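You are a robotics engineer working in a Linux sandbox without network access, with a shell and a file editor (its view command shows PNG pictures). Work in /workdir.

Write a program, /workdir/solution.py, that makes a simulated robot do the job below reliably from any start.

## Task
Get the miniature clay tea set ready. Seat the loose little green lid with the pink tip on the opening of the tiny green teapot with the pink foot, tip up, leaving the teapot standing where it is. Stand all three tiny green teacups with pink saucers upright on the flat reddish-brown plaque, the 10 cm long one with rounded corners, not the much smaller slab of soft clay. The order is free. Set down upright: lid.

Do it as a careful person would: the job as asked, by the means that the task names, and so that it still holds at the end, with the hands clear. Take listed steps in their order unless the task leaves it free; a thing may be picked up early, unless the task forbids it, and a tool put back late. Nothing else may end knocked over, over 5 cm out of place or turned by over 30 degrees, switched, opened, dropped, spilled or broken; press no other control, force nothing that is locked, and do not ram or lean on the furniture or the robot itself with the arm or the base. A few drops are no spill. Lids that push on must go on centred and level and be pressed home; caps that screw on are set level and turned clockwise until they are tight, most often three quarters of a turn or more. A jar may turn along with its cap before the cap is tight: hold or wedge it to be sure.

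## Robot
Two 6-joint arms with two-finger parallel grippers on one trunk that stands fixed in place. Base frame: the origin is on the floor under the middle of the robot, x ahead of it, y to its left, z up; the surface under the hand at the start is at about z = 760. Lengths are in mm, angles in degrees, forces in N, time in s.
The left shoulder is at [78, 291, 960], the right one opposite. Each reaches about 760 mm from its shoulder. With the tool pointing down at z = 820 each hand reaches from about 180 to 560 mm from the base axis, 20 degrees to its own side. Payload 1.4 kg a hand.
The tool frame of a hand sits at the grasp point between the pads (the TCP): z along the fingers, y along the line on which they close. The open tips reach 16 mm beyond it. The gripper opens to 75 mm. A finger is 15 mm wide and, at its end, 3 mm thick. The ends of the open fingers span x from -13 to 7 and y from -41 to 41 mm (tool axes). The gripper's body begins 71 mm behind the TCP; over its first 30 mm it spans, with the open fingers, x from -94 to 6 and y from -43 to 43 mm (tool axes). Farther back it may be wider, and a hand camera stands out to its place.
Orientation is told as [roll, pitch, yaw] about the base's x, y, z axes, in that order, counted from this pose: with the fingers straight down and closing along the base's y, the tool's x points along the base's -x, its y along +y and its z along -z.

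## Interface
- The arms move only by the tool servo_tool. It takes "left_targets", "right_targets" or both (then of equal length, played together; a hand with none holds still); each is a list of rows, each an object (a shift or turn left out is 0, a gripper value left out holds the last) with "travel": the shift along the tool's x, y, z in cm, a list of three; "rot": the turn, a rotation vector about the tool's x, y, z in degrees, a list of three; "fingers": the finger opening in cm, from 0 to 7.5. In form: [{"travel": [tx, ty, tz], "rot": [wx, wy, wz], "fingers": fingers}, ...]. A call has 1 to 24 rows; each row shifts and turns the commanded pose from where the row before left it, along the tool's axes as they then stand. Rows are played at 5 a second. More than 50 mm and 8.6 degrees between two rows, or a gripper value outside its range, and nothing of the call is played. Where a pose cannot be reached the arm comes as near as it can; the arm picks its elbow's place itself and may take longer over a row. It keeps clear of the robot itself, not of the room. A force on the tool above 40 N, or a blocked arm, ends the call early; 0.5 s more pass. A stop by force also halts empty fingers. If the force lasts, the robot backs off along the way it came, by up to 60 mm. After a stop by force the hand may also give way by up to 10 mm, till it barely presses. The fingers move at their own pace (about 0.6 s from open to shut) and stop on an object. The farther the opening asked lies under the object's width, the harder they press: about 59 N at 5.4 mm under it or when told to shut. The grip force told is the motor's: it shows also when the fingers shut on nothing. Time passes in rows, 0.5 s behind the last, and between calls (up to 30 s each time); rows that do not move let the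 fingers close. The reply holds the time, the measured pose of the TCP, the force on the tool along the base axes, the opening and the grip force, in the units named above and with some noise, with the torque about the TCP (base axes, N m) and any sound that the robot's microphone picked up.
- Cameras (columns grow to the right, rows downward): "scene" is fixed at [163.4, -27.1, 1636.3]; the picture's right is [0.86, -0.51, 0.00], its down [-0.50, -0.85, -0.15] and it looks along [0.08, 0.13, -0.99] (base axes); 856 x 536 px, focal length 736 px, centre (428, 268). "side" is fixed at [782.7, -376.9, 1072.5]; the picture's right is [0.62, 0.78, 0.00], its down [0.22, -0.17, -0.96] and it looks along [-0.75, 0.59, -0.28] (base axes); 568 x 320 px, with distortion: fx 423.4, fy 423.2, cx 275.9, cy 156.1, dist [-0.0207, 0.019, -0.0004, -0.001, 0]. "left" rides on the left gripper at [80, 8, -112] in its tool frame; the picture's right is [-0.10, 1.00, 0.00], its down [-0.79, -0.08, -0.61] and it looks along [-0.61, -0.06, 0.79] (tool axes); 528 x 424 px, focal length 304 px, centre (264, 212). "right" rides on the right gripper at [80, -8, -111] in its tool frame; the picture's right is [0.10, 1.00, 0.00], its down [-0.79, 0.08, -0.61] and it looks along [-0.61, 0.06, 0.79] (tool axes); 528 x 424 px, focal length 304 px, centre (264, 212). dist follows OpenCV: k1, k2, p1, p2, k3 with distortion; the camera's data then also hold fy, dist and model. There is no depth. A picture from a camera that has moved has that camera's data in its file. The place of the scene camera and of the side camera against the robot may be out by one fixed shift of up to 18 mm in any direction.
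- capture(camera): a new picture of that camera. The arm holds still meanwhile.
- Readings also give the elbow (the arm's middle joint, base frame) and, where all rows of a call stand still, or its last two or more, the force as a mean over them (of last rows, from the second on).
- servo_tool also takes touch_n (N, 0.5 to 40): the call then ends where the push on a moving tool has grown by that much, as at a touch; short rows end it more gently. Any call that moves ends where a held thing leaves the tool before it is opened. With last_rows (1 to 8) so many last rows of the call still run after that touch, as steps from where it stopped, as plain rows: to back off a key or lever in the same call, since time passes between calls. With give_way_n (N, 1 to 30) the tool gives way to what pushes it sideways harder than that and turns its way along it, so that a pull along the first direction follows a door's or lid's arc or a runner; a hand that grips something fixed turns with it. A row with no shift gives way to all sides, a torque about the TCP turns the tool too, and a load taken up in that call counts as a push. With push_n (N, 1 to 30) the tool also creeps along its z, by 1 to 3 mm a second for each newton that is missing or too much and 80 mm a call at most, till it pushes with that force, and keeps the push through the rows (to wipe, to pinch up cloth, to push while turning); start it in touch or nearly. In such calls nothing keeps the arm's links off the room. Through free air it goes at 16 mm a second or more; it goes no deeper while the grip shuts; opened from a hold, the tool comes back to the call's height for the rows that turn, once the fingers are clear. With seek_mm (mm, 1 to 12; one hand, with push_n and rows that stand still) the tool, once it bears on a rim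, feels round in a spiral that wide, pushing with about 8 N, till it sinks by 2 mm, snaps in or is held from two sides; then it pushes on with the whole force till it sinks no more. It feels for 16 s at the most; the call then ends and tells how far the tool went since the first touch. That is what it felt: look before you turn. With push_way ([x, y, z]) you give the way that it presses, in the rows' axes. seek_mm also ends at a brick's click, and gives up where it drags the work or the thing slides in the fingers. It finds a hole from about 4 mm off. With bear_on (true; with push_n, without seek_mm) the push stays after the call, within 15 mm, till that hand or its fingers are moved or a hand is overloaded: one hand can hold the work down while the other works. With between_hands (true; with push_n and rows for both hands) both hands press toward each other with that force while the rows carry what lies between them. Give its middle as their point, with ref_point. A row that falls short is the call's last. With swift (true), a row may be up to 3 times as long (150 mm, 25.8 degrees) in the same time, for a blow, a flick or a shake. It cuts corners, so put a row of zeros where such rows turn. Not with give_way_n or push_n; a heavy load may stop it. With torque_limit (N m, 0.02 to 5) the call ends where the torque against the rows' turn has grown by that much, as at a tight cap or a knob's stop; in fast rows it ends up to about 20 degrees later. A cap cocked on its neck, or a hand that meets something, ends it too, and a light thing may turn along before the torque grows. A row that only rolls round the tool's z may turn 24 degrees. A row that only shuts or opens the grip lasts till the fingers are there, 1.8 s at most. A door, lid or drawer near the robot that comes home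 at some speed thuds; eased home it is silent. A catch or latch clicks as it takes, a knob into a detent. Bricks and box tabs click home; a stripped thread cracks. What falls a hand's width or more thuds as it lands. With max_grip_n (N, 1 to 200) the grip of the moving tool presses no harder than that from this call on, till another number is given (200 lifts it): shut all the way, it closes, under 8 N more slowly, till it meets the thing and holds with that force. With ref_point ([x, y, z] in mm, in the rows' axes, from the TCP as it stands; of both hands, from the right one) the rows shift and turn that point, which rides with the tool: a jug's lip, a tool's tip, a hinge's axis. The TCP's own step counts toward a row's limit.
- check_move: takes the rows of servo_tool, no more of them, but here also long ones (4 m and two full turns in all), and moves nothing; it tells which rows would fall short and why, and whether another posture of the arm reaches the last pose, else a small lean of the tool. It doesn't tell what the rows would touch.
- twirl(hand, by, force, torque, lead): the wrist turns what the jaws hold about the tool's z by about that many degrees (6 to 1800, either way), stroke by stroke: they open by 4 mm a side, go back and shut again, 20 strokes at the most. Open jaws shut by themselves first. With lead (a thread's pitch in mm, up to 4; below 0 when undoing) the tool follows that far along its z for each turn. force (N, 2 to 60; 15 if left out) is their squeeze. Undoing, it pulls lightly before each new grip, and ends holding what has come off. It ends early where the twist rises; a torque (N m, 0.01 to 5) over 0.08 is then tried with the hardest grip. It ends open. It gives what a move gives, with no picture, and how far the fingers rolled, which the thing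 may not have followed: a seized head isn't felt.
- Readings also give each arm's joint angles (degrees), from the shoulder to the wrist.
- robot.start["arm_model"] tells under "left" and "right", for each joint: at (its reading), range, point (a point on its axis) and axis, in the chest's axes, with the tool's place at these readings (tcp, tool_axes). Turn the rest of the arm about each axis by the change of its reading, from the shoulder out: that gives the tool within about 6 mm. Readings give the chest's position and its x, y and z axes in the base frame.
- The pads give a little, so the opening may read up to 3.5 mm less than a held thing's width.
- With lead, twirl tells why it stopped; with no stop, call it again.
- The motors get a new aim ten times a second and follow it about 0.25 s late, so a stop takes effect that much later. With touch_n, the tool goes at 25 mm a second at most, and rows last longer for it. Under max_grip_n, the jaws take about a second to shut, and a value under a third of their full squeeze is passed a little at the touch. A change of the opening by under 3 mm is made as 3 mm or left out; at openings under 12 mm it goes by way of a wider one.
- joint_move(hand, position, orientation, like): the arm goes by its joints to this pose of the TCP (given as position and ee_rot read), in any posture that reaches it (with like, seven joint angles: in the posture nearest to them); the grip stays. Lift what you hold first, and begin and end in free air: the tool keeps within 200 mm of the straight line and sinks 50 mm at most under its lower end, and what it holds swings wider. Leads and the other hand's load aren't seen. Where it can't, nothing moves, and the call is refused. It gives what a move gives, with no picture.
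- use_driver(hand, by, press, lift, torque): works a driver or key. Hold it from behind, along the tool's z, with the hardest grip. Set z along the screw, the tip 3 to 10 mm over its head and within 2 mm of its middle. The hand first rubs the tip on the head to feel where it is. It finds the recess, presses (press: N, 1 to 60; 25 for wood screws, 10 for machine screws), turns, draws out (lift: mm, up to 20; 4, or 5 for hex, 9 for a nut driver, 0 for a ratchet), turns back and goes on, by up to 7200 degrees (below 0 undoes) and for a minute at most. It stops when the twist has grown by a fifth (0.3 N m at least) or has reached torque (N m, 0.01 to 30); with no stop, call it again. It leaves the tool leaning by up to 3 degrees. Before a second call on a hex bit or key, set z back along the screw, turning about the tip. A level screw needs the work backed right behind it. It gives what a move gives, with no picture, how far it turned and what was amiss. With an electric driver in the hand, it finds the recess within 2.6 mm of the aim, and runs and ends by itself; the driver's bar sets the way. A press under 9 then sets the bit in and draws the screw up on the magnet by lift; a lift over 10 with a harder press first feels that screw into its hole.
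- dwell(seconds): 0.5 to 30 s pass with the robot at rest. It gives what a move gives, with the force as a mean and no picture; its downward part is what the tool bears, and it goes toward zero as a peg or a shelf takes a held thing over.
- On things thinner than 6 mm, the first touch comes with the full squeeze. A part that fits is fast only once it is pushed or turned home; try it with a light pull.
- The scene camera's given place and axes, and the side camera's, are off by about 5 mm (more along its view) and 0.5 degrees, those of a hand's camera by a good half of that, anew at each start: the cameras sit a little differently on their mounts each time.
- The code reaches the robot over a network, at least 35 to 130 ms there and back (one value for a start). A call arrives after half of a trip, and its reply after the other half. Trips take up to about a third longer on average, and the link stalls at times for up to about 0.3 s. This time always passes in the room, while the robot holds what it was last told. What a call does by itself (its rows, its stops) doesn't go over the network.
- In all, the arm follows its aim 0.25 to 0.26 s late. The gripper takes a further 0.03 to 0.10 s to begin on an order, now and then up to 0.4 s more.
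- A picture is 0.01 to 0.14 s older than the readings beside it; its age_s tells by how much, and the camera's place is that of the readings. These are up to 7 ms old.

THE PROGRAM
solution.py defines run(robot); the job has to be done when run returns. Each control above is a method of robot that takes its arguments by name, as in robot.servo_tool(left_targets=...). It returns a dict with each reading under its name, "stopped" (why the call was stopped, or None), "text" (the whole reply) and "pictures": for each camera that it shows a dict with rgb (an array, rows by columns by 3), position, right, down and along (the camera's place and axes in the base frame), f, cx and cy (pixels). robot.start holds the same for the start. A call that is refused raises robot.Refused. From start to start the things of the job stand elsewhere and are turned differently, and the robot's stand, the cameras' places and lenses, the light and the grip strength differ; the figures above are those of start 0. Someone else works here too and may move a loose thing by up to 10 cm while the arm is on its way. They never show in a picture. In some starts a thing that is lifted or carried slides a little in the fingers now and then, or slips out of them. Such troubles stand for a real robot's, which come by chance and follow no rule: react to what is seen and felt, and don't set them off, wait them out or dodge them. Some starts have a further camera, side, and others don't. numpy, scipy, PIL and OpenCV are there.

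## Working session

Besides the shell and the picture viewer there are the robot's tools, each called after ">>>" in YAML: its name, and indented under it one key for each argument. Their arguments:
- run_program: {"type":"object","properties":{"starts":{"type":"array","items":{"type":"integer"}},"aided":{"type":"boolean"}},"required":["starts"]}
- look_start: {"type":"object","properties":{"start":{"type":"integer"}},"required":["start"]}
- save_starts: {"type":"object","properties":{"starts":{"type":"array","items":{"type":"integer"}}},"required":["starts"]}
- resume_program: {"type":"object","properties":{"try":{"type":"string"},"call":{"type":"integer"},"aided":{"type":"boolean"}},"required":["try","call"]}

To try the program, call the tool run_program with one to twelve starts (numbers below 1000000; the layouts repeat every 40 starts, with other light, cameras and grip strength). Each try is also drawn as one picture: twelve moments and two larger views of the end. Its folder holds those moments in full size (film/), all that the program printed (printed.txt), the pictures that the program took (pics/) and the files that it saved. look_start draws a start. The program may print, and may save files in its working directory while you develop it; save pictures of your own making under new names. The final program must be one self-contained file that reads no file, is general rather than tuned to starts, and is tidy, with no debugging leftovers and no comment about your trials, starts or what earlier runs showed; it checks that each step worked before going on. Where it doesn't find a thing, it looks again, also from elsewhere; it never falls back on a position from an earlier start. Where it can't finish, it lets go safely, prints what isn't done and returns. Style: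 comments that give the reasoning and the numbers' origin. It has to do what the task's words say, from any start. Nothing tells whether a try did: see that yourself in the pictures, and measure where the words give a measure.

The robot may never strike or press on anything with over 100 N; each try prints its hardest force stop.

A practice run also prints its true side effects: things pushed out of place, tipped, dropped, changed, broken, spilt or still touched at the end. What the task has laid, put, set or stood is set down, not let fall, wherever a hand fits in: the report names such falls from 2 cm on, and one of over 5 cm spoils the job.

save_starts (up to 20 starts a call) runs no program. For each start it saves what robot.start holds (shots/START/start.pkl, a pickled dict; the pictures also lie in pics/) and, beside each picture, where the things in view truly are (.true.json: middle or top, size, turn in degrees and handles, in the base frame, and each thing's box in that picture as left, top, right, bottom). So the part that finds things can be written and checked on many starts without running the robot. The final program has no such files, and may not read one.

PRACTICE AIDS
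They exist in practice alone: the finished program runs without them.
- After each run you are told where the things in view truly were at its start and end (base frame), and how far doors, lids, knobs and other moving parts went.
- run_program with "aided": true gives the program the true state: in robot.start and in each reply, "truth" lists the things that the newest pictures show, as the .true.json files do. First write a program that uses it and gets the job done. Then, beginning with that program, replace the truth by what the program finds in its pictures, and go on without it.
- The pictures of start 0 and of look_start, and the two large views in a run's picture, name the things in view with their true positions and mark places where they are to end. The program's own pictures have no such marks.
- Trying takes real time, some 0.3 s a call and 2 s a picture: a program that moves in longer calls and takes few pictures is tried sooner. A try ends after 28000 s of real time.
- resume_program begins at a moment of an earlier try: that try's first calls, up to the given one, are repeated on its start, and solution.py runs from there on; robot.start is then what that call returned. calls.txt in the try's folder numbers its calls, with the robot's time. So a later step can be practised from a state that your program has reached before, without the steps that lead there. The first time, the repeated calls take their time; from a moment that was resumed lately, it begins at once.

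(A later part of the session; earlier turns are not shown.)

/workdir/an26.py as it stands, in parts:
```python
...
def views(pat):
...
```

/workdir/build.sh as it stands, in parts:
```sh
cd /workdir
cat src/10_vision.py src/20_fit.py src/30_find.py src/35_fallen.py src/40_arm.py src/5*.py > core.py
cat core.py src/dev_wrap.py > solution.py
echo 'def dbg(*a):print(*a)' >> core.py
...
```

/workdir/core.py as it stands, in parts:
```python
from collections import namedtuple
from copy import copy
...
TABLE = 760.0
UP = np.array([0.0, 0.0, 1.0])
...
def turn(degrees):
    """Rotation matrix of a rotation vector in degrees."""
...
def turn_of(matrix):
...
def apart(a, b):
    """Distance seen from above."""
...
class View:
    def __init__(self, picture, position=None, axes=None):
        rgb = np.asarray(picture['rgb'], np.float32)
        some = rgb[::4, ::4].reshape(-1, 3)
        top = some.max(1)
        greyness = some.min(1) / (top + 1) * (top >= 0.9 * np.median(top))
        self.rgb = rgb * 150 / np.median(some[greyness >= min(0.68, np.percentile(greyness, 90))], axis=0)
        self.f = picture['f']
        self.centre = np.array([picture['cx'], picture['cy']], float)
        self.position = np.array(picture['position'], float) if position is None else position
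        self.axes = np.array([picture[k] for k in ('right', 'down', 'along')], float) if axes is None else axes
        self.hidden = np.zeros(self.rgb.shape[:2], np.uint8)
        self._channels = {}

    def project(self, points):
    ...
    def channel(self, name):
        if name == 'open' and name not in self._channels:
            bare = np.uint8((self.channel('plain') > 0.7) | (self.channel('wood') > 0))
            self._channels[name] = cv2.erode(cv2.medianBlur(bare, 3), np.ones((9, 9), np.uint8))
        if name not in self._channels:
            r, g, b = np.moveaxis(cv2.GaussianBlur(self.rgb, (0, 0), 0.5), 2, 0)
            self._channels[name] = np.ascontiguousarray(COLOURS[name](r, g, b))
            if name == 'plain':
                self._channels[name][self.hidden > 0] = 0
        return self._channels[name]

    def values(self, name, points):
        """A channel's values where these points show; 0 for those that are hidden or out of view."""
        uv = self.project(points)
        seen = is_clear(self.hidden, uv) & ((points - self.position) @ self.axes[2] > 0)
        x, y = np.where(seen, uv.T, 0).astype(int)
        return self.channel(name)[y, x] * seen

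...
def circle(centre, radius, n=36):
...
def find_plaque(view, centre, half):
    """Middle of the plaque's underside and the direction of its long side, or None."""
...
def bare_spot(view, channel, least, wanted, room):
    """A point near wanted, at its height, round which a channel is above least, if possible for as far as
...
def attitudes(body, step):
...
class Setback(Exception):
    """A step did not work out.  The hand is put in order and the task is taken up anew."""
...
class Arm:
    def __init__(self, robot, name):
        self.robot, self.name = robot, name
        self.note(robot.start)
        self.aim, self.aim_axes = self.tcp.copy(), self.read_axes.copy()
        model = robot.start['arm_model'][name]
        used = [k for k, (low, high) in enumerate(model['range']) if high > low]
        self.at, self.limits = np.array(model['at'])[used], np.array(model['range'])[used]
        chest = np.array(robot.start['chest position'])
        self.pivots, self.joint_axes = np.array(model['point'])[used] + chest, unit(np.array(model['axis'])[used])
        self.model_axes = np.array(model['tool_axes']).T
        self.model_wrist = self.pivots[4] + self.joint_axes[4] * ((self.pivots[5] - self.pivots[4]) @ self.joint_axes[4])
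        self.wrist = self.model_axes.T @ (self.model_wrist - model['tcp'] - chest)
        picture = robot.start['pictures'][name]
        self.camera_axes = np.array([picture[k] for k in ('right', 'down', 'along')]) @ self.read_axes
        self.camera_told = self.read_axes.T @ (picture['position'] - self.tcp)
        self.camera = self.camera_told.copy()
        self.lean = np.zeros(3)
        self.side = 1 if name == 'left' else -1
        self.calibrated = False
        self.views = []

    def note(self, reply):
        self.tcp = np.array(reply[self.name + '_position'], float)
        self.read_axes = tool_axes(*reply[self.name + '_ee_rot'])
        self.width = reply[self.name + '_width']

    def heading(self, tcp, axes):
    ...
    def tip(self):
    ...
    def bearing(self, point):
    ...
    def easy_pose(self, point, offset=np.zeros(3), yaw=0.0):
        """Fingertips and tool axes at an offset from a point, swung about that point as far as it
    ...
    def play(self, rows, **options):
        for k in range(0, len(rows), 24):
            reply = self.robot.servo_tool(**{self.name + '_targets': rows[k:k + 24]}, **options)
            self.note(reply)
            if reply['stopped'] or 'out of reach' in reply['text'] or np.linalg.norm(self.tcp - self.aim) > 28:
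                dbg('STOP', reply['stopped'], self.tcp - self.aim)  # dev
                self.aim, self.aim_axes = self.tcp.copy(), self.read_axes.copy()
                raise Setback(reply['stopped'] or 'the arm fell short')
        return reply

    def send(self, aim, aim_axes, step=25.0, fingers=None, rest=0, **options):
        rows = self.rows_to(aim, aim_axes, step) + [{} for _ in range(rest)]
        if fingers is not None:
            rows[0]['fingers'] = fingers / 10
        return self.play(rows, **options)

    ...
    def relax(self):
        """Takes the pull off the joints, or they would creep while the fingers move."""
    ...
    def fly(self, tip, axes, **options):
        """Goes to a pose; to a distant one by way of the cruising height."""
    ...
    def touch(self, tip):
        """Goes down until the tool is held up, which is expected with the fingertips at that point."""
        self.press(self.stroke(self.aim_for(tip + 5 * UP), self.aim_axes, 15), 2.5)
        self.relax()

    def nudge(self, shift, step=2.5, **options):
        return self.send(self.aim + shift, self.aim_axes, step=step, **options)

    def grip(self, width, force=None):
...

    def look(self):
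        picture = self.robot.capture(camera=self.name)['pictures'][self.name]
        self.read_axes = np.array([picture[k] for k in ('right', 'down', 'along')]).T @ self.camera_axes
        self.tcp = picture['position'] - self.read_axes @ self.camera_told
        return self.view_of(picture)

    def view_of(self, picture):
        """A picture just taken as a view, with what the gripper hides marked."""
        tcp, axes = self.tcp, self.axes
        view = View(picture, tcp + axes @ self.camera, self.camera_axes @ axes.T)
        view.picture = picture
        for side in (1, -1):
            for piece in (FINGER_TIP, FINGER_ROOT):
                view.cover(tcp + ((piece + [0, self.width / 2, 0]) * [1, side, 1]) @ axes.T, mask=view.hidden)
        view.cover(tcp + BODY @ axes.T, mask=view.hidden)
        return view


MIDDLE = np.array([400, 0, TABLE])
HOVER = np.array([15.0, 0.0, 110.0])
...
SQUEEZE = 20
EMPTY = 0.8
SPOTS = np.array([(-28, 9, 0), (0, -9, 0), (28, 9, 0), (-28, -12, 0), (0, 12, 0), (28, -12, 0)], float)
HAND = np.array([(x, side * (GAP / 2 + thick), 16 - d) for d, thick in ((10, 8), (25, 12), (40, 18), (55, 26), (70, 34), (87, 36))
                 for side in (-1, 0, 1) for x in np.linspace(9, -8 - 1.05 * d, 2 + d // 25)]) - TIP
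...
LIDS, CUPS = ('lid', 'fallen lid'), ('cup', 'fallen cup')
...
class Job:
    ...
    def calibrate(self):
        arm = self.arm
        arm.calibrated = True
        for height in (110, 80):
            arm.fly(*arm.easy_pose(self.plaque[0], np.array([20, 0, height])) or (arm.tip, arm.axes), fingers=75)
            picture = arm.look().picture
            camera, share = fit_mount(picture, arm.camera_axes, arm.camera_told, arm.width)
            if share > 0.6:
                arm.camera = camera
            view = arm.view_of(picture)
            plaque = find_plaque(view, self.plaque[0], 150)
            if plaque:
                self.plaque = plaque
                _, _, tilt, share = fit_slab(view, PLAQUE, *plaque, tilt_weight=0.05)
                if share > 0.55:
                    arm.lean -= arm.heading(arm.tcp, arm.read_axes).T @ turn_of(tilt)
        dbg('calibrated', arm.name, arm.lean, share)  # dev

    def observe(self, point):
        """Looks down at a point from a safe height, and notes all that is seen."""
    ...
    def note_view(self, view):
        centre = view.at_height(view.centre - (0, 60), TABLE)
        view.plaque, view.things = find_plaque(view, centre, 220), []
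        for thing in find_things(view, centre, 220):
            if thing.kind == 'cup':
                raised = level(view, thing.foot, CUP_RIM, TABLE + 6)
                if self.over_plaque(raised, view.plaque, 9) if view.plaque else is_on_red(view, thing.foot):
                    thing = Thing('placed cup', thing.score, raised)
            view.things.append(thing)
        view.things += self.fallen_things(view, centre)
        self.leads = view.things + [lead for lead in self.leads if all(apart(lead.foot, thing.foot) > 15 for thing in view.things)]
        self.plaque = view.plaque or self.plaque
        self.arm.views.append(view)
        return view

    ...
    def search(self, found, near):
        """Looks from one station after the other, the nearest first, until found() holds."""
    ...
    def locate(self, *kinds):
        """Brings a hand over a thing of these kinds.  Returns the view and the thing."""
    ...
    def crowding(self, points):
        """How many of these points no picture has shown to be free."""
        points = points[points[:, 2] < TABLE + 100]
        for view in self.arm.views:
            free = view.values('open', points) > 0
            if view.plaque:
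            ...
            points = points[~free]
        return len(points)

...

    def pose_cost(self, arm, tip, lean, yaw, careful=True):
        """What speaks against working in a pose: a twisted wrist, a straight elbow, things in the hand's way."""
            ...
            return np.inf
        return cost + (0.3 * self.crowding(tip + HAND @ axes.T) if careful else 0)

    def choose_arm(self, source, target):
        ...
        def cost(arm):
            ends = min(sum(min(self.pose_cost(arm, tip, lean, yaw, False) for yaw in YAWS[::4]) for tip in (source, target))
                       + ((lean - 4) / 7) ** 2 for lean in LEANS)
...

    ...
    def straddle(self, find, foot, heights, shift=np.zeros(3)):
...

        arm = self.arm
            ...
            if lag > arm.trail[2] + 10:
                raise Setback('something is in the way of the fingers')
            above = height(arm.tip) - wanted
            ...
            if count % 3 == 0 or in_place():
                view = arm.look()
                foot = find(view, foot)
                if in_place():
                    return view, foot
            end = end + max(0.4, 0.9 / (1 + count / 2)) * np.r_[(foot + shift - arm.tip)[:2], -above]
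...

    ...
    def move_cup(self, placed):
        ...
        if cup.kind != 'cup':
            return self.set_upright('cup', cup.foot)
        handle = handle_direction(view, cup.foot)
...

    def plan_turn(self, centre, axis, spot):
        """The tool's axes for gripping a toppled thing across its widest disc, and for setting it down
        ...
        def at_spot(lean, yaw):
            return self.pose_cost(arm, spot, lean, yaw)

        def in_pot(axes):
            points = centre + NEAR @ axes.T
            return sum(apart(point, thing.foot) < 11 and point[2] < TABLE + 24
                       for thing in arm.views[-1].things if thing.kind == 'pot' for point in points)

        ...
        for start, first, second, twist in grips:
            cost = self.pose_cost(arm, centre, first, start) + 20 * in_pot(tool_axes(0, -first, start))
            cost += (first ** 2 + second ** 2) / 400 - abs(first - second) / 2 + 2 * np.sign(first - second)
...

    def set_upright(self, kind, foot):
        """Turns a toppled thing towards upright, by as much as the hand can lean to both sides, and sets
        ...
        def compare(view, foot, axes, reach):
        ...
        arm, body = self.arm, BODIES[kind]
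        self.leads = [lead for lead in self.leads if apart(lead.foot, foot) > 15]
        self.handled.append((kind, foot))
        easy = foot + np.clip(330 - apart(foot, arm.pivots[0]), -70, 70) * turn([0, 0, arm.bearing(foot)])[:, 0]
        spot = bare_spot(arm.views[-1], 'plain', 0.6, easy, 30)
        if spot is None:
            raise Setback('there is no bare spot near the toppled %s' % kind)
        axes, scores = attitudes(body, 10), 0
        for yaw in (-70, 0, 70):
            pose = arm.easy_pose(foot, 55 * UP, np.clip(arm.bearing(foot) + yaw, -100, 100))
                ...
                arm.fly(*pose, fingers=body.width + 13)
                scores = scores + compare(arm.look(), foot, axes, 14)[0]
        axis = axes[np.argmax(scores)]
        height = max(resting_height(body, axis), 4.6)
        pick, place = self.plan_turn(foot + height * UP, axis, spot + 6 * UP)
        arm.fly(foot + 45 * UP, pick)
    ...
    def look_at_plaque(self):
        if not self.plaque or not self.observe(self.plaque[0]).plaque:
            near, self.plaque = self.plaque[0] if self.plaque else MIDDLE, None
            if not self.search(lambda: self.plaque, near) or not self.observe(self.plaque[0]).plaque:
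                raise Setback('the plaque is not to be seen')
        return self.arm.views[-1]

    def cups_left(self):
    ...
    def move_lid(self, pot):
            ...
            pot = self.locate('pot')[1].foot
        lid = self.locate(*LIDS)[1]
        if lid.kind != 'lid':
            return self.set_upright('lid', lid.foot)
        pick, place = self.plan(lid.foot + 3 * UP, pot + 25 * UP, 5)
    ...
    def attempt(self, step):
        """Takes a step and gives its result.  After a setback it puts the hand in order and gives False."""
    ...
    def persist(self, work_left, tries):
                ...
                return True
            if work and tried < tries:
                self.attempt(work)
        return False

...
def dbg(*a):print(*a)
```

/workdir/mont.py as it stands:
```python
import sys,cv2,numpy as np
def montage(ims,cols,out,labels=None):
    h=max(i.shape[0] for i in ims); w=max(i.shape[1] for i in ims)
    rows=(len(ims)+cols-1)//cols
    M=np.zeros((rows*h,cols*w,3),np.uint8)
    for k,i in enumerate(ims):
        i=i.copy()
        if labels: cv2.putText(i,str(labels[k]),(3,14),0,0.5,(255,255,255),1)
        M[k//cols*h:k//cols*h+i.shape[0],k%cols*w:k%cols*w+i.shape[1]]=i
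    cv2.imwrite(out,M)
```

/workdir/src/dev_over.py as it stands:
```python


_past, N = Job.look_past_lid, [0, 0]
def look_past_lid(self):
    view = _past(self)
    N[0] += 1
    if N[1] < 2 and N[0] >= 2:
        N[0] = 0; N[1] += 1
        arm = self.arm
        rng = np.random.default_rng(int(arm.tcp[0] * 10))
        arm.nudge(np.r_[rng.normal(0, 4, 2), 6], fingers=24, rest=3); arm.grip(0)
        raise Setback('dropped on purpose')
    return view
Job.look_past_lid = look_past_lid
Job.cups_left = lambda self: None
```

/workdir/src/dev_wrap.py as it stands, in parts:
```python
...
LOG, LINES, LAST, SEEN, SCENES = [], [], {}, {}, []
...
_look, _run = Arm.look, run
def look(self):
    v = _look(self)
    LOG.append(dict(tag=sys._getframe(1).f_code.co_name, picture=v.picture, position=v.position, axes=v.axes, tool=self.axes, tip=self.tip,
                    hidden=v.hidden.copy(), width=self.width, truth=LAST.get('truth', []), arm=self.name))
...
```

View /workdir/v/a.png

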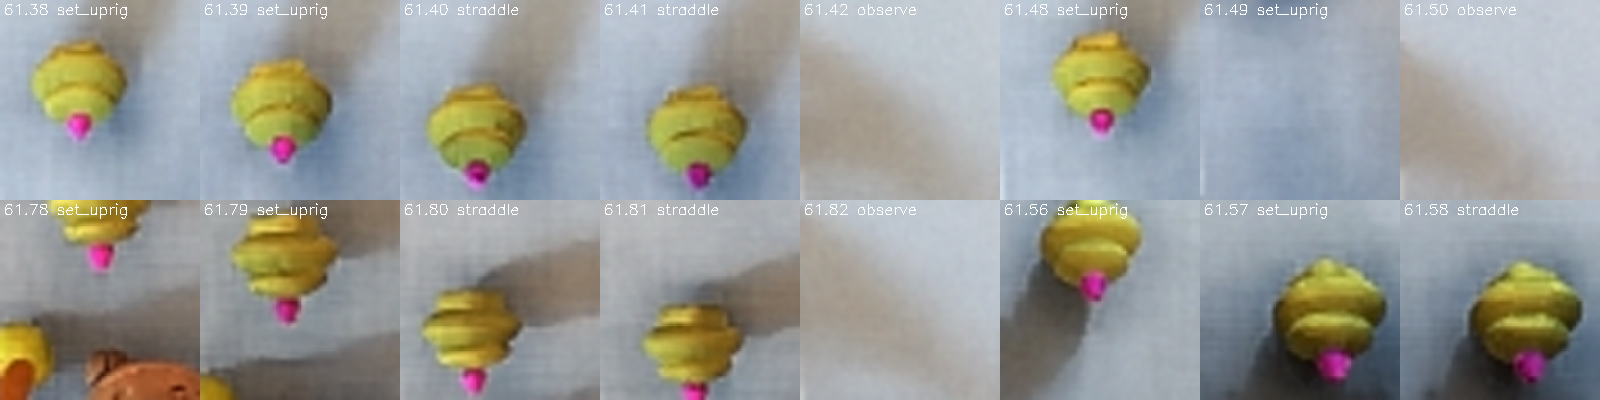

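```bash
cd /workdir && cat dv.py | head -40; python - <<'EOF'
from dv import *
S=pickle.load(open('runs/035_start61/scenes.pkl','rb'))
L=pickle.load(open('runs/035_start61/log.pkl','rb'))
ims=[]
for k,i in ((2,40),(3,40),(7,80)):
    p,t=S[k]; v=View(p); im=np.ascontiguousarray(np.asarray(p['rgb'])[...,::-1]).copy()
    im=cv2.resize(im,None,fx=3,fy=3,interpolation=cv2.INTER_CUBIC)
    d=L[i]; P=d['tip']+HAND@d['tool'].T
    for q,u in zip(P,v.project(P)): cv2.circle(im,tuple(np.int32(u*3)),2,(255,0,0) if q[2]>810 else (0,0,255),-1)
    c=np.int32(v.project(np.array([520,170,760.]))*3); ims.append(im[max(c[1]-260,0):c[1]+260,c[0]-260:c[0]+260])
    print([(x['name'],x['centre'],x['size']) for x in t if 'centre' in x and apart(np.array(x['centre']),np.array([520,150,0]))<120] if k==2 else '')
cv2.imwrite('v/a.png',np.hstack(ims))
EOF
```

```text
from core import *
import pickle,glob
from mont import montage
np.set_printoptions(precision=2,suppress=True,linewidth=200)
def vw(d):
    v=View(d['picture'],d['position'],d['axes']);v.hidden=d['hidden'].copy();v.tool=d['tool'];v.tip=d['tip'];v.d=d;return v
def crop(v,X,half=24,z=8,pts=(),gain=1.0):
    u=np.round(v.project(X)).astype(int);im=np.pad(v.rgb,((300,300),(300,300),(0,0)))
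    c=im[u[1]-half+300:u[1]+half+300,u[0]-half+300:u[0]+half+300]
    c=cv2.resize(np.clip(c*gain,0,255).astype('uint8')[...,::-1],None,fx=z,fy=z,interpolation=cv2.INTER_CUBIC)
    for P,col in pts:
        for p in P:cv2.circle(c,tuple(np.round((p-u+half)*z-.5).astype(int).tolist()),1,col,-1)
    return c
def sil(v,shape,foot,axes=np.eye(3)):
    out=[]
    for part in shape['parts']:
        s=foot+part[1]@axes.T;i,n=outline(v,s);out+=list(v.project(s[i]))
    return out
def start_views(s):
    from tr import truth
    st=pickle.load(open(f'shots/{s}/start.pkl','rb'));import json
    for cam in ('left','right','scene'):
        v=View(st['pictures'][cam]);v.things=json.load(open(glob.glob(f'shots/{s}/pics/*{cam}.true.json')[0]))['things'];v.cam=cam;v.start=st;yield v
[('clay teapot lid', [508.0, 268.0, 766.0], [12.0, 12.0, 13.0]), ('clay teapot', [421.0, 143.0, 771.0], [34.0, 24.0, 23.0])]
```

View /workdir/v/a.png

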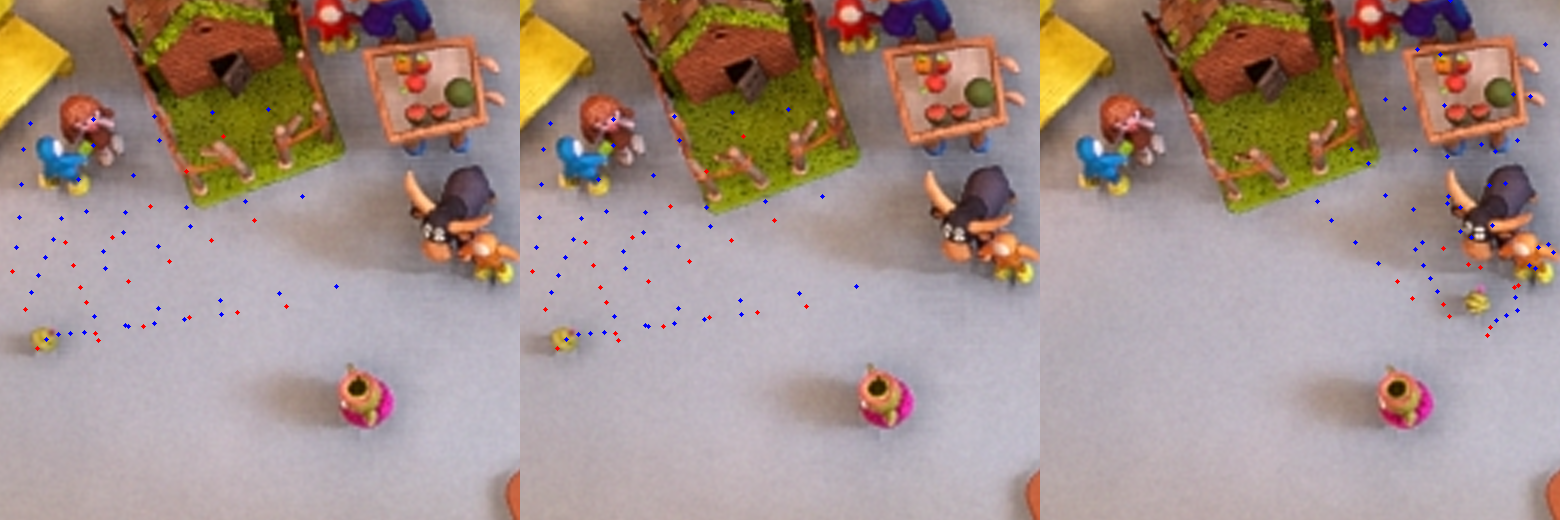

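```bash
cd /workdir && python - <<'EOF'
def sub(s,a,b,n=1):
    assert s.count(a)>=1,a
    if n==1: assert s.count(a)==1,(a,s.count(a))
    return s.replace(a,b)
p='src/10_vision.py'; s=open(p).read()
s=sub(s,"""        if name == 'open' and name not in self._channels:
            bare = np.uint8((self.channel('plain') > 0.7) | (self.channel('wood') > 0))
            self._channels[name] = cv2.erode(cv2.medianBlur(bare, 3), np.ones((9, 9), np.uint8))
""","")
s=sub(s,"""    def values(self, name, points):""","""    def free_space(self):
        \"\"\"A light copy of the view, with nothing but the channel 'bare': where it shows table or tray.\"\"\"
        bare = np.uint8((self.channel('plain') > 0.7) | (self.channel('wood') > 0))
        view = copy(self)
        view.rgb, view._channels = None, {'bare': cv2.erode(cv2.medianBlur(bare, 3), np.ones((9, 9), np.uint8))}
        return view

    def values(self, name, points):""")
s=sub(s,"        self._channels = {}\n","        self.plaque, self.things = None, []\n        self._channels = {}\n")
s=sub(s,"from collections import namedtuple","from collections import deque, namedtuple")
open(p,'w').write(s)

p='src/40_arm.py'; s=open(p).read()
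s=sub(s,"        self.views = []\n","        self.views = deque(maxlen=50)\n        self.blocked = []\n")
s=sub(s,"        self.width = reply[self.name + '_width']\n","        self.width, self.time = reply[self.name + '_width'], reply['time_s']\n")
s=sub(s,"raise Setback(reply['stopped'] or 'the arm fell short')","self.halt(reply['stopped'] or 'the arm fell short')")
s=sub(s,"    def send(self, aim,","""    def halt(self, reason):
        \"\"\"Gives up a step because the arm cannot go on, and notes the pose so that it is not planned again.\"\"\"
        self.blocked.append((self.tip, self.axes))
        raise Setback(reason)

    def send(self, aim,""")
s=sub(s,"""15), 2.5)
        self.relax()
""","""15), 2.5)
        self.relax()
        dbg('touch', self.tip[2] - tip[2])  # dev
        if self.tip[2] > tip[2] + 18:
            self.halt('the hand is held up too early')
""")
s=sub(s,"        view.picture = picture\n","")
s=sub(s,"""    def look(self):
        picture = self.robot""","""    def look(self):
        return self.view_of(self.capture())

    def capture(self):
        picture = self.robot""")
s=sub(s,"        return self.view_of(picture)\n","        return picture\n")
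open(p,'w').write(s)

p='src/50_job.py'; s=open(p).read()
s=sub(s,"picture = arm.look().picture","picture = arm.capture()")
s=sub(s,"view.plaque, view.things = find_plaque(view, centre, 220), []","view.plaque = find_plaque(view, centre, 220)")
s=sub(s,"        self.arm.views.append(view)\n","        self.arm.views.append(view.free_space())\n")
s=sub(s,"view.values('open', points)","view.values('bare', points)")
s=sub(s,"def pose_cost(self, arm, tip, lean, yaw, careful=True):","def pose_cost(self, arm, tip, lean, yaw, care=0.3):")
s=sub(s,"        return cost + (0.3 * self.crowding(tip + HAND @ axes.T) if careful else 0)\n","""        cost += 40 * sum(apart(tip, point) < 30 and np.linalg.norm(turn_of(axes.T @ pose)) < 20 for point, pose in arm.blocked)
        return cost + (care and care * self.crowding(tip + HAND @ axes.T))
""")
s=sub(s,"self.pose_cost(arm, tip, lean, yaw, False)","self.pose_cost(arm, tip, lean, yaw, care=0)")
s=sub(s,"raise Setback('something is in the way of the fingers')","arm.halt('something is in the way of the fingers')")
s=sub(s,"def plan_turn(self, centre, axis, spot):","def plan_turn(self, centre, axis, spot, pots):")
s=sub(s,"return self.pose_cost(arm, spot, lean, yaw)","return self.pose_cost(arm, spot, lean, yaw, care=3)")
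s=sub(s,"""            return sum(apart(point, thing.foot) < 11 and point[2] < TABLE + 24
                       for thing in arm.views[-1].things if thing.kind == 'pot' for point in points)""","""            return sum(apart(point, pot) < 11 and point[2] < TABLE + 24 for pot in pots for point in points)""")
s=sub(s,"self.pose_cost(arm, centre, first, start) +","self.pose_cost(arm, centre, first, start, care=3) +")
s=sub(s,"def set_upright(self, kind, foot):","def set_upright(self, kind, foot, things):")
s=sub(s,"self.set_upright('cup', cup.foot)","self.set_upright('cup', cup.foot, view.things)")
s=sub(s,"""        lid = self.locate(*LIDS)[1]
        if lid.kind != 'lid':
            return self.set_upright('lid', lid.foot)""","""        view, lid = self.locate(*LIDS)
        if lid.kind != 'lid':
            return self.set_upright('lid', lid.foot, view.things)""")
s=sub(s,"""        easy = foot + np.clip(330 - apart(foot, arm.pivots[0]), -70, 70) * turn([0, 0, arm.bearing(foot)])[:, 0]
        spot = bare_spot(arm.views[-1], 'plain', 0.6, easy, 30)
""","""        easy = foot + np.clip(330 - apart(foot, arm.pivots[0]), -100, 70) * turn([0, 0, arm.bearing(foot)])[:, 0]
        arm.fly(*arm.easy_pose(easy, HOVER) or (arm.tip, arm.axes))
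        spot = bare_spot(self.note_view(arm.look()), 'plain', 0.6, easy, 30)
""")
s=sub(s,"""        self.leads = [lead for lead in self.leads if apart(lead.foot, foot) > 15]
        self.handled.append((kind, foot))
""","""        self.handled.append((kind, foot))
""")
s=sub(s,"""        axes, scores = attitudes(body, 10), 0
""","""        self.leads = [lead for lead in self.leads if lead.kind != 'fallen ' + kind or apart(lead.foot, foot) > 25]
        axes, scores = attitudes(body, 10), 0
""")
s=sub(s,"""                scores = scores + compare(arm.look(), foot, axes, 14)[0]
""","""                view = arm.look()
                arm.views.append(view.free_space())
                scores = scores + compare(view, foot, axes, 14)[0]
""")
s=sub(s,"self.plan_turn(foot + height * UP, axis, spot + 6 * UP)","self.plan_turn(foot + height * UP, axis, spot + 6 * UP, [thing.foot for thing in things if thing.kind == 'pot'])")
s=sub(s,"""        if not self.plaque or not self.observe(self.plaque[0]).plaque:
            near, self.plaque = self.plaque[0] if self.plaque else MIDDLE, None
            if not self.search(lambda: self.plaque, near) or not self.observe(self.plaque[0]).plaque:
                raise Setback('the plaque is not to be seen')
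        return self.arm.views[-1]
""","""        near = self.plaque[0] if self.plaque else MIDDLE
        for _ in range(2):
            if not self.search(lambda: self.plaque, near):
                break
            view = self.observe(self.plaque[0])
            self.plaque = view.plaque
            if view.plaque:
                return view
        raise Setback('the plaque is not to be seen')
""")
s=sub(s,"            if work and tried < tries:\n                self.attempt(work)\n","            if tried == tries or self.arm.time > PATIENCE:\n                break\n            if work:\n                self.attempt(work)\n")
s=sub(s,"EMPTY = 0.8\n","EMPTY = 0.8\nPATIENCE = 1800\n")
s=sub(s,"self.arm.time > PATIENCE","max(arm.time for arm in self.arms) > PATIENCE")
open(p,'w').write(s)

p='src/dev_wrap.py'; s=open(p).read()
s=sub(s,"    v = _look(self)\n","    picture = self.capture(); v = self.view_of(picture)\n    if len(LOG) > 300: LOG.append({}); return v\n")
s=sub(s,"picture=v.picture","picture=picture")
open(p,'w').write(s)
EOF
sh build.sh && grep -n "\.picture\|views\[" core.py; python - <<'EOF'
import pickle
st=pickle.load(open('/workdir/shots/0/start.pkl','rb'));print([k for k in st if 'time' in k])
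EOF
cat core.py src/dev_wrap.py src/dev_over.py > solution.py; rm -rf runs/0[0-2]*/pics runs/03[0-5]*/pics; du -sh runs
```

```text
['time_s']
5.0G	runs
```

>>> run_program:
  starts: [61,66,72,78]
  aided: true

```text
start 61: the program ran to its end; ended at 449 s after 315 calls; force stops 0; side effects: none; picture: runs/036_start61/film.png
truly, at the start (base frame, mm): clay teapot lid middle [351.0, 154.0, 766.0], turned -54.0 degrees; clay teapot middle [421.0, 143.0, 771.0], turned -179.0 degrees; clay teacup with pressed-on saucer middle [464.0, -129.0, 770.0], turned -140.0 degrees; clay base plaque top [330.0, 50.0, 766.0], turned -90.0 degrees; clay teacup with pressed-on saucer middle [465.0, -86.0, 769.0], turned -128.0 degrees; clay teacup with pressed-on saucer middle [481.0, -46.0, 769.0], turned -12.0 degrees; orange clay figurine middle [462.0, 67.0, 779.0], turned -90.0 degrees; clay plate middle [457.0, -218.0, 769.0], turned -90.0 degrees; clay base plaque middle [330.0, 50.0, 763.0], turned -90.0 degrees; clay plate middle [457.0, -252.0, 769.0], turned -90.0 degrees; clay ox middle [489.0, 73.0, 787.0], turned -90.0 degrees; clay cooking stove middle [493.0, -212.0, 774.0], turned -82.0 degrees; clay flatbread middle [459.0, -290.0, 769.0], turned -90.0 degrees; clay watermelon half middle [533.0, 74.0, 800.0], turned -90.0 degrees; clay watermelon half middle [530.0, 64.0, 800.0], turned -90.0 degrees; small wooden tray middle [465.0, -85.0, 764.0], turned -90.0 degrees
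truly, at the end (base frame, mm): clay teapot lid middle [468.0, 194.0, 765.0], turned 171.0 degrees; clay teapot middle [420.0, 142.0, 771.0], turned -179.0 degrees; clay teacup with pressed-on saucer middle [464.0, -129.0, 770.0], turned -140.0 degrees; clay base plaque top [330.0, 50.0, 766.0], turned -90.0 degrees; clay teacup with pressed-on saucer middle [465.0, -86.0, 769.0], turned -128.0 degrees; clay teacup with pressed-on saucer middle [481.0, -46.0, 769.0], turned -12.0 degrees; clay plum middle [459.0, -360.0, 773.0], turned -40.0 degrees; clay lemon middle [459.0, -326.0, 773.0], turned -90.0 degrees; clay flatbread middle [459.0, -290.0, 769.0], turned -90.0 degrees; clay plate middle [457.0, -252.0, 769.0], turned -90.0 degrees; clay cooking pot middle [499.0, -336.0, 774.0], turned -90.0 degrees; clay pail middle [501.0, -372.0, 777.0], turned -90.0 degrees; clay water pitcher middle [503.0, -302.0, 776.0], turned -90.0 degrees; banding wheel plate middle [290.0, -580.0, 814.0], turned to -0.0 degrees (shut 0.0, open 360.0); clay plate middle [457.0, -218.0, 769.0], turned -90.0 degrees; clay griddle middle [497.0, -260.0, 770.0], turned -110.0 degrees
truly, parts that move: banding wheel plate turns from 0 (shut) to 360 (open) degrees: -0 at the start, -0 to -0 on the way, -0 at the end; clay house door turns from 0 (shut) to 100 (open) degrees: 38 at the start, 38 to 38 on the way, 38 at the end
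lid False cups True
96 pictures; dropped on purpose; the arm fell short; the arm fell short; the arm fell short; the arm fell short; the arm fell short; the arm fell short; the arm fell short; the arm fell short; the arm fell short; the arm fell short; the arm fell short; the arm fell short; the arm fell short

start 66: the program ran to its end; ended at 534 s after 380 calls; force stops 0; side effects: none; picture: runs/036_start66/film.png
truly, at the start (base frame, mm): clay teapot lid middle [372.0, 136.0, 766.0], turned 115.0 degrees; clay teapot middle [554.0, 208.0, 771.0], turned -12.0 degrees; clay teacup with pressed-on saucer middle [492.0, -174.0, 770.0], turned 139.0 degrees; clay base plaque top [380.0, 0.0, 766.0], turned -90.0 degrees; clay teacup with pressed-on saucer middle [515.0, -136.0, 769.0], turned -128.0 degrees; clay teacup with pressed-on saucer middle [535.0, -96.0, 769.0], turned 92.0 degrees; clay base plaque middle [380.0, 0.0, 763.0], turned -90.0 degrees; orange clay figurine middle [512.0, 17.0, 779.0], turned -90.0 degrees; clay ox middle [539.0, 23.0, 787.0], turned -90.0 degrees; clay watermelon half middle [583.0, 24.0, 800.0], turned -90.0 degrees; clay watermelon half middle [580.0, 14.0, 800.0], turned -90.0 degrees; small wooden tray middle [515.0, -135.0, 764.0], turned -90.0 degrees; clay watermelon middle [584.0, 2.0, 804.0], turned -90.0 degrees; clay plate middle [507.0, -268.0, 769.0], turned -90.0 degrees; clay strawberry middle [598.0, 21.0, 801.0], turned -90.0 degrees; clay fruit cart middle [596.0, 11.0, 780.0], turned -90.0 degrees
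truly, at the end (base frame, mm): clay teapot lid middle [554.0, 204.0, 788.0], turned 41.0 degrees; clay teapot middle [554.0, 208.0, 771.0], turned -12.0 degrees; clay teacup with pressed-on saucer middle [492.0, -174.0, 770.0], turned 139.0 degrees; clay base plaque top [380.0, 0.0, 766.0], turned -90.0 degrees; clay teacup with pressed-on saucer middle [515.0, -136.0, 769.0], turned -128.0 degrees; clay teacup with pressed-on saucer middle [535.0, -96.0, 769.0], turned 92.0 degrees; clay lemon middle [509.0, -376.0, 773.0], turned -90.0 degrees; clay flatbread middle [509.0, -340.0, 769.0], turned -90.0 degrees; clay plum middle [509.0, -410.0, 773.0], turned -40.0 degrees; clay plate middle [507.0, -302.0, 769.0], turned -90.0 degrees; clay plate middle [507.0, -268.0, 769.0], turned -90.0 degrees; clay cooking pot middle [549.0, -386.0, 774.0], turned -90.0 degrees; clay water pitcher middle [553.0, -352.0, 776.0], turned -90.0 degrees; clay griddle middle [547.0, -310.0, 770.0], turned -110.0 degrees; clay pail middle [551.0, -422.0, 777.0], turned -90.0 degrees; clay cooking stove middle [543.0, -262.0, 774.0], turned -82.0 degrees
truly, parts that move: banding wheel plate turns from 0 (shut) to 360 (open) degrees: -0 at the start, -0 to -0 on the way, -0 at the end; clay house door turns from 0 (shut) to 100 (open) degrees: 38 at the start, 38 to 38 on the way, 38 at the end
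lid False cups True
133 pictures; dropped on purpose; the toppled lid has moved; the toppled lid has moved; the toppled lid has moved; the toppled lid has moved; the toppled lid has moved; the toppled lid has moved; the toppled lid has moved; the toppled lid has moved; the toppled lid has moved; the toppled lid has moved; the toppled lid has moved; the toppled lid has moved; the toppled lid has moved

start 72: the program ran to its end; ended at 415 s after 329 calls; force stops 0; side effects: teapot was pushed out of place; picture: runs/036_start72/film.png
truly, at the start (base frame, mm): clay teapot lid middle [331.0, 292.0, 766.0], turned 44.0 degrees; clay teapot middle [434.0, 211.0, 771.0], turned -72.0 degrees; clay teacup with pressed-on saucer middle [480.0, -118.0, 770.0], turned -173.0 degrees; clay base plaque top [330.0, 50.0, 766.0], turned -90.0 degrees; clay teacup with pressed-on saucer middle [465.0, -86.0, 769.0], turned -128.0 degrees; clay teacup with pressed-on saucer middle [449.0, -50.0, 769.0], turned 5.0 degrees; clay base plaque middle [330.0, 50.0, 763.0], turned -90.0 degrees; orange clay figurine middle [462.0, 67.0, 779.0], turned -90.0 degrees; small wooden tray middle [465.0, -85.0, 764.0], turned -90.0 degrees; clay ox middle [489.0, 73.0, 787.0], turned -90.0 degrees; clay watermelon half middle [533.0, 74.0, 800.0], turned -90.0 degrees; clay watermelon half middle [530.0, 64.0, 800.0], turned -90.0 degrees; clay plate middle [457.0, -218.0, 769.0], turned -90.0 degrees; clay watermelon middle [534.0, 52.0, 804.0], turned -90.0 degrees; clay strawberry middle [548.0, 71.0, 801.0], turned -90.0 degrees; clay fruit cart middle [546.0, 61.0, 780.0], turned -90.0 degrees
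truly, at the end (base frame, mm): clay teapot lid middle [401.0, 220.0, 786.0], turned 149.0 degrees; clay teapot middle [400.0, 218.0, 771.0], turned -112.0 degrees; clay teacup with pressed-on saucer middle [480.0, -118.0, 770.0], turned -173.0 degrees; clay base plaque top [330.0, 50.0, 766.0], turned -90.0 degrees; clay teacup with pressed-on saucer middle [465.0, -86.0, 769.0], turned -128.0 degrees; clay teacup with pressed-on saucer middle [449.0, -50.0, 769.0], turned 5.0 degrees; clay plum middle [459.0, -360.0, 773.0], turned -40.0 degrees; clay lemon middle [459.0, -326.0, 773.0], turned -90.0 degrees; clay flatbread middle [459.0, -290.0, 769.0], turned -90.0 degrees; clay plate middle [457.0, -252.0, 769.0], turned -90.0 degrees; clay cooking pot middle [499.0, -336.0, 774.0], turned -90.0 degrees; clay pail middle [501.0, -372.0, 777.0], turned -90.0 degrees; clay water pitcher middle [503.0, -302.0, 776.0], turned -90.0 degrees; banding wheel plate middle [290.0, -580.0, 814.0], turned to -0.0 degrees (shut 0.0, open 360.0); clay plate middle [457.0, -218.0, 769.0], turned -90.0 degrees; clay griddle middle [497.0, -260.0, 770.0], turned -110.0 degrees
truly, parts that move: banding wheel plate turns from 0 (shut) to 360 (open) degrees: -0 at the start, -0 to -0 on the way, -0 at the end; clay house door turns from 0 (shut) to 100 (open) degrees: 38 at the start, 38 to 38 on the way, 38 at the end
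lid True cups True
84 pictures; dropped on purpose; dropped on purpose

start 78: the program ran to its end; ended at 602 s after 452 calls; force stops 0; side effects: figure blue tipped; doll tipped; doll was pushed out of place; figure blue was pushed out of place; picture: runs/036_start78/film.png
truly, at the start (base frame, mm): clay teapot lid middle [353.0, 113.0, 766.0], turned 58.0 degrees; clay teapot middle [506.0, 187.0, 771.0], turned 91.0 degrees; clay teacup with pressed-on saucer middle [495.0, -175.0, 770.0], turned 148.0 degrees; clay base plaque top [380.0, 0.0, 766.0], turned -90.0 degrees; clay teacup with pressed-on saucer middle [515.0, -136.0, 769.0], turned -128.0 degrees; clay teacup with pressed-on saucer middle [512.0, -104.0, 769.0], turned -78.0 degrees; clay plate middle [507.0, -268.0, 769.0], turned -90.0 degrees; clay base plaque middle [380.0, 0.0, 763.0], turned -90.0 degrees; small wooden tray middle [515.0, -135.0, 764.0], turned -90.0 degrees; clay plate middle [507.0, -302.0, 769.0], turned -90.0 degrees; clay cooking stove middle [543.0, -262.0, 774.0], turned -82.0 degrees; clay flatbread middle [509.0, -340.0, 769.0], turned -90.0 degrees; clay griddle middle [547.0, -310.0, 770.0], turned -110.0 degrees; clay lemon middle [509.0, -376.0, 773.0], turned -90.0 degrees; orange clay figurine middle [512.0, 17.0, 779.0], turned -90.0 degrees; clay water pitcher middle [553.0, -352.0, 776.0], turned -90.0 degrees
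truly, at the end (base frame, mm): clay teapot lid middle [371.0, 264.0, 766.0], turned 54.0 degrees; clay teapot middle [506.0, 187.0, 771.0], turned 91.0 degrees; clay teacup with pressed-on saucer middle [495.0, -175.0, 770.0], turned 148.0 degrees; clay base plaque top [380.0, 0.0, 766.0], turned -90.0 degrees; clay teacup with pressed-on saucer middle [515.0, -136.0, 769.0], turned -128.0 degrees; clay teacup with pressed-on saucer middle [512.0, -104.0, 769.0], turned -78.0 degrees; clay lemon middle [509.0, -376.0, 773.0], turned -90.0 degrees; clay flatbread middle [509.0, -340.0, 769.0], turned -90.0 degrees; clay plum middle [509.0, -410.0, 773.0], turned -40.0 degrees; clay plate middle [507.0, -302.0, 769.0], turned -90.0 degrees; clay plate middle [507.0, -268.0, 769.0], turned -90.0 degrees; clay cooking pot middle [549.0, -386.0, 774.0], turned -90.0 degrees; clay water pitcher middle [553.0, -352.0, 776.0], turned -90.0 degrees; clay pail middle [551.0, -422.0, 777.0], turned -90.0 degrees; clay griddle middle [547.0, -310.0, 770.0], turned -110.0 degrees; clay cooking stove middle [543.0, -262.0, 774.0], turned -82.0 degrees
truly, parts that move: clay house door turns from 0 (shut) to 100 (open) degrees: 38 at the start, 38 to 38 on the way, 38 at the end
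lid False cups True
139 pictures; dropped on purpose; the toppled lid has moved; the toppled lid has moved; the toppled lid has moved; the toppled lid has moved; the toppled lid has moved; the toppled lid has moved; the toppled lid has moved; the toppled lid has moved; the toppled lid has moved
```

```bash
cd /workdir; for s in 61 66 72 78; do echo == $s; grep -v -e raw -e press -e slide -e straddle runs/036_start$s/dbg.txt | cut -c1-150 | sed -n 3,42p; done
```

```text
== 61
  8    30 plan left 0.07 4 -30.00 -7.50
 10    44 touch -5.02
 12    51 shut 11.20 [ 1.76 -1.52  3.65]
 15    62 SETBACK dropped on purpose
 15    69    tilt teapot lid (468.0, 194.0, 765.0) 115
 15    69 strays [[477.0, 200.0]]
 22    88 turn 118.00 -140 -23.75 -32 -140 32 -52.50
 22    91    text time_s: 91.2 left_position: [467.1, 199.3, 822.4] left_ee_rot: [-11.9, 6.9, 106.0] left_wrist_force: [4.7, 0.3, -1.8] left_ft_torque
 22    91 STOP None [3.16 6.48 4.47]
 22    91 SETBACK the arm fell short
 22    98 strays [[477.0, 200.0], [557.0, 447.0]]
 28   117 turn 118.00 -140 -23.78 -32 -140 32 22.50
 28   120    text time_s: 119.7 left_position: [468.6, 199.4, 826.8] left_ee_rot: [-11.5, 7.1, 106.2] left_wrist_force: [3.3, 0.3, -0.7] left_ft_torqu
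 28   120 STOP None [5.18 6.6  8.85]
 28   120 SETBACK the arm fell short
 28   127 strays [[477.0, 200.0], [557.0, 447.0]]
 34   145 turn 118.00 -140 -23.78 -32 -140 32 22.50
 34   148    text time_s: 148.1 left_position: [468.9, 198.4, 826.6] left_ee_rot: [-12.1, 7.2, 105.9] left_wrist_force: [0.9, 0.7, -1.4] left_ft_torqu
 34   148 STOP None [5.18 5.71 8.73]
 34   148 SETBACK the arm fell short
 34   155 strays [[477.0, 200.0], [557.0, 447.0]]
 40   174 turn 118.00 -140 -23.78 -32 -140 32 22.50
 40   177    text time_s: 176.6 left_position: [469.4, 199.2, 826.1] left_ee_rot: [-12.0, 7.3, 106.1] left_wrist_force: [3.9, 0.7, -0.5] left_ft_torqu
 40   177 STOP None [6.29 6.6  8.18]
 40   177 SETBACK the arm fell short
 40   184 strays [[594.0, 464.0], [477.0, 200.0], [557.0, 447.0]]
 46   202 turn 118.00 -140 -23.75 -32 -140 32 -52.50
 46   205    text time_s: 205.2 left_position: [470.1, 200.0, 827.5] left_ee_rot: [-11.8, 6.9, 106.2] left_wrist_force: [3.5, 0.2, -0.9] left_ft_torqu
 46   205 STOP None [6.22 6.68 9.53]
 46   205 SETBACK the arm fell short
 46   212 strays [[477.0, 200.0], [557.0, 447.0]]
 52   231 turn 118.00 -140 -23.75 -32 -140 32 -52.50
 52   234    text time_s: 233.9 left_position: [468.6, 200.2, 825.8] left_ee_rot: [-11.8, 7.2, 106.2] left_wrist_force: [3.6, 0.7, -1.4] left_ft_torqu
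 52   234 STOP None [4.8  7.01 7.83]
 52   234 SETBACK the arm fell short
 52   241 strays [[477.0, 200.0], [557.0, 447.0]]
 59   261 turn 118.00 -140 -23.75 -32 -140 32 -52.50
 59   264    text time_s: 264.1 left_position: [469.9, 199.3, 827.9] left_ee_rot: [-12.0, 7.2, 106.1] left_wrist_force: [3.5, -0.5, -0.8] left_ft_torq
 59   264 STOP None [6.23 6.16 9.96]
 59   264 SETBACK the arm fell short
== 66
  3    23 calibrated left [2.66 3.52 0.  ] 1.00
  8    34 plan left 6.39 4 -30.00 -105.00
 10    46 touch -1.80
 12    53 shut 10.70 [ 1.36 -1.31  3.38]
 15    66 SETBACK dropped on purpose
 15    74 strays [[554.0, 207.0]]
 28   109 turn 0.00 0 93.65 -4 105.00 -4 -30.00
 29   112 match 0.06 [-19.16  13.33   0.  ]
 29   112 SETBACK the toppled lid has moved
 29   119 strays [[554.0, 207.0]]
 35   138 turn 0.00 0 94.49 4 105.00 4 -37.50
 36   140 match 0.11 [-16.63  16.74   0.  ]
 36   140 SETBACK the toppled lid has moved
 36   148 strays [[554.0, 207.0]]
 48   187 turn 0.00 0 90.66 -4 105.00 -4 -30.00
 49   190 match 0.06 [-17.09  14.54   0.  ]
 49   190 SETBACK the toppled lid has moved
 49   198 strays [[554.0, 207.0]]
 59   225 turn 0.00 0 91.65 4 105.00 4 -37.50
 60   228 match 0.04 [-7.43 11.03  0.  ]
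 60   228 SETBACK the toppled lid has moved
 60   235 strays [[554.0, 207.0]]
 68   258 turn 0.00 0 89.30 4 60.00 4 -37.50
 69   260 match 0.12 [2.64 3.06 0.  ]
 69   260 SETBACK the toppled lid has moved
 69   267 strays [[554.0, 207.0]]
 75   285 turn 0.00 0 94.12 -4 105.00 -4 0.00
 76   288 match 0.08 [-6.89 19.04  0.  ]
 76   288 SETBACK the toppled lid has moved
 76   296 strays [[554.0, 207.0]]
 85   320 turn 0.00 0 92.07 4 105.00 4 -67.50
 86   323 match 0.13 [-19.16  13.85   0.  ]
 86   323 SETBACK the toppled lid has moved
 86   331 strays [[554.0, 207.0]]
 92   349 turn 0.00 0 94.13 -4 105.00 -4 0.00
 93   352 match 0.09 [-7.44 18.14  0.  ]
 93   352 SETBACK the toppled lid has moved
 93   360 strays [[554.0, 207.0]]
101   392 turn 0.00 0 87.95 -4 105.00 -4 -7.50
102   395 match 0.06 [-17.93  13.84   0.  ]
== 72
  8    32 plan left 0.90 4 -7.50 -45.00
 10    46 touch -5.53
 12    53 shut 10.80 [1.36 0.1  2.87]
 15    66 SETBACK dropped on purpose
 15    72    tilt teapot lid (455.0, 192.0, 765.0) 125
 15    72 strays [[453.0, 199.0]]
 22    92 turn 118.00 50 -20.30 -27 50 32 -60.00
 23    94 match 0.80 [-5.63 -1.9   0.  ]
 24    95 match 0.75 [-0.68 -0.75  0.  ]
 24   104 touch -4.44
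 25   104 match 0.79 [-0.43 -0.98  0.  ]
 25   109    tilt teapot lid (455.0, 200.0, 765.0) 115
 26   109 match 0.16 [0.01 7.05 0.  ]
 27   114 match 0.66 [-0.23  3.52  0.  ]
 28   119 match 0.67 [-0.21 -0.28  0.  ]
 28   121 shut 9.80 [ 0.03 -2.76 -0.91]
 28   135 touch -1.75
 28   143    tilt teapot lid (378.0, 204.0, 765.0) 115
 28   143 strays [[378.0, 214.0], [408.0, 222.0]]
 34   158 turn 118.00 -150 -24.09 32 -330 -32 7.50
 35   161 match 0.83 [ 0.19 -0.65  0.  ]
 36   162 match 0.83 [-1.05 -0.5   0.  ]
 36   171 touch -3.89
 37   171 match 0.16 [1.61 0.02 0.  ]
 38   176 match 0.18 [-0.74 -0.34  0.  ]
 38   179 shut 10.80 [ 2.46  0.21 -2.36]
 38   188 touch 13.40
 38   194    tilt teapot lid (319.0, 234.0, 765.0) 115
 38   194 strays [[317.0, 244.0], [408.0, 221.0]]
 44   212 turn 118.00 60 -26.98 -32 60 32 15.00
 45   214 match 0.79 [-6.98 -4.88  0.  ]
 46   216 match 0.77 [-0.67 -1.64  0.  ]
 46   225 touch -3.80
 47   225 match 0.77 [-0.44 -0.16  0.  ]
 48   230 match 0.76 [0.67 0.31 0.  ]
 49   235 match 0.78 [-0.09  0.39  0.  ]
 49   237 shut 10.60 [ 0.58 -1.85 -0.76]
 49   250 touch -2.11
 49   257    tilt teapot lid (366.0, 219.0, 766.0) 55
 49   257 strays [[363.0, 227.0], [408.0, 221.0]]
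== 78
  8    32 plan left 1.73 8 -7.50 -15.00
 10    43 touch -2.09
 12    50 shut 10.40 [ 1.61 -1.29  3.26]
 13    52 detour [ 24.75 -24.75   0.  ] 0 4.00 3.50
 15    65 SETBACK dropped on purpose
 15    71    tilt teapot lid (629.0, 175.0, 765.0) 115
 15    71 strays [[639.0, 172.0]]
 26   104 turn 118.00 -20 37.01 30 -15.00 30 0.00
 27   108 match 0.46 [ 0.75 -5.99  0.  ]
 28   109 match 0.48 [-0.98  0.38  0.  ]
 28   116 touch 2.56
 29   116 match 0.73 [ 4.39 -0.73  0.  ]
 30   122 match 0.62 [0.05 0.03 0.  ]
 30   124 shut 10.00 [ 2.55 -0.08 -0.39]
 30   134 touch 4.79
 30   141    tilt teapot lid (555.0, 208.0, 765.0) 114
 30   141 strays [[567.0, 207.0], [669.0, 212.0], [692.0, 190.0], [678.0, 160.0]]
 36   160 turn 118.00 30 8.17 20 0.00 20 30.00
 37   163 match 0.95 [ 1.66 -4.86  0.  ]
 38   164 match 0.94 [-1.83  0.19  0.  ]
 38   172 touch -0.69
 39   172 match 0.96 [ 1.59 -0.08  0.  ]
 40   177 match 0.84 [-0.43  1.06  0.  ]
 40   180 shut 10.00 [ 1.86 -0.22 -1.8 ]
 40   190 touch 1.95
 40   196    tilt teapot lid (463.0, 230.0, 765.0) 114
 40   196 strays [[472.0, 231.0], [657.0, 207.0], [669.0, 212.0], [692.0, 190.0], [678.0, 160.0]]
 46   214 turn 118.00 60 -26.30 -32 60 32 -37.50
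 47   216 match 0.76 [-3.94  1.95  0.  ]
 48   218 match 0.73 [ 0.1  -0.44  0.  ]
 48   227 touch -2.67
 48   227    tilt teapot lid (461.0, 232.0, 765.0) 115
 49   227 match 0.69 [-1.58 -0.54  0.  ]
 49   232    tilt teapot lid (461.0, 231.0, 765.0) 115
 50   232 match 0.69 [-0.09 -0.73  0.  ]
 50   234 shut 10.40 [-0.1   0.39 -1.78]
 50   247 touch 1.68
 50   254    tilt teapot lid (391.0, 242.0, 767.0) 54
 50   254 strays [[399.0, 246.0], [669.0, 212.0]]
 56   272 turn 118.00 -20 31.80 30 0.00 30 -90.00
```

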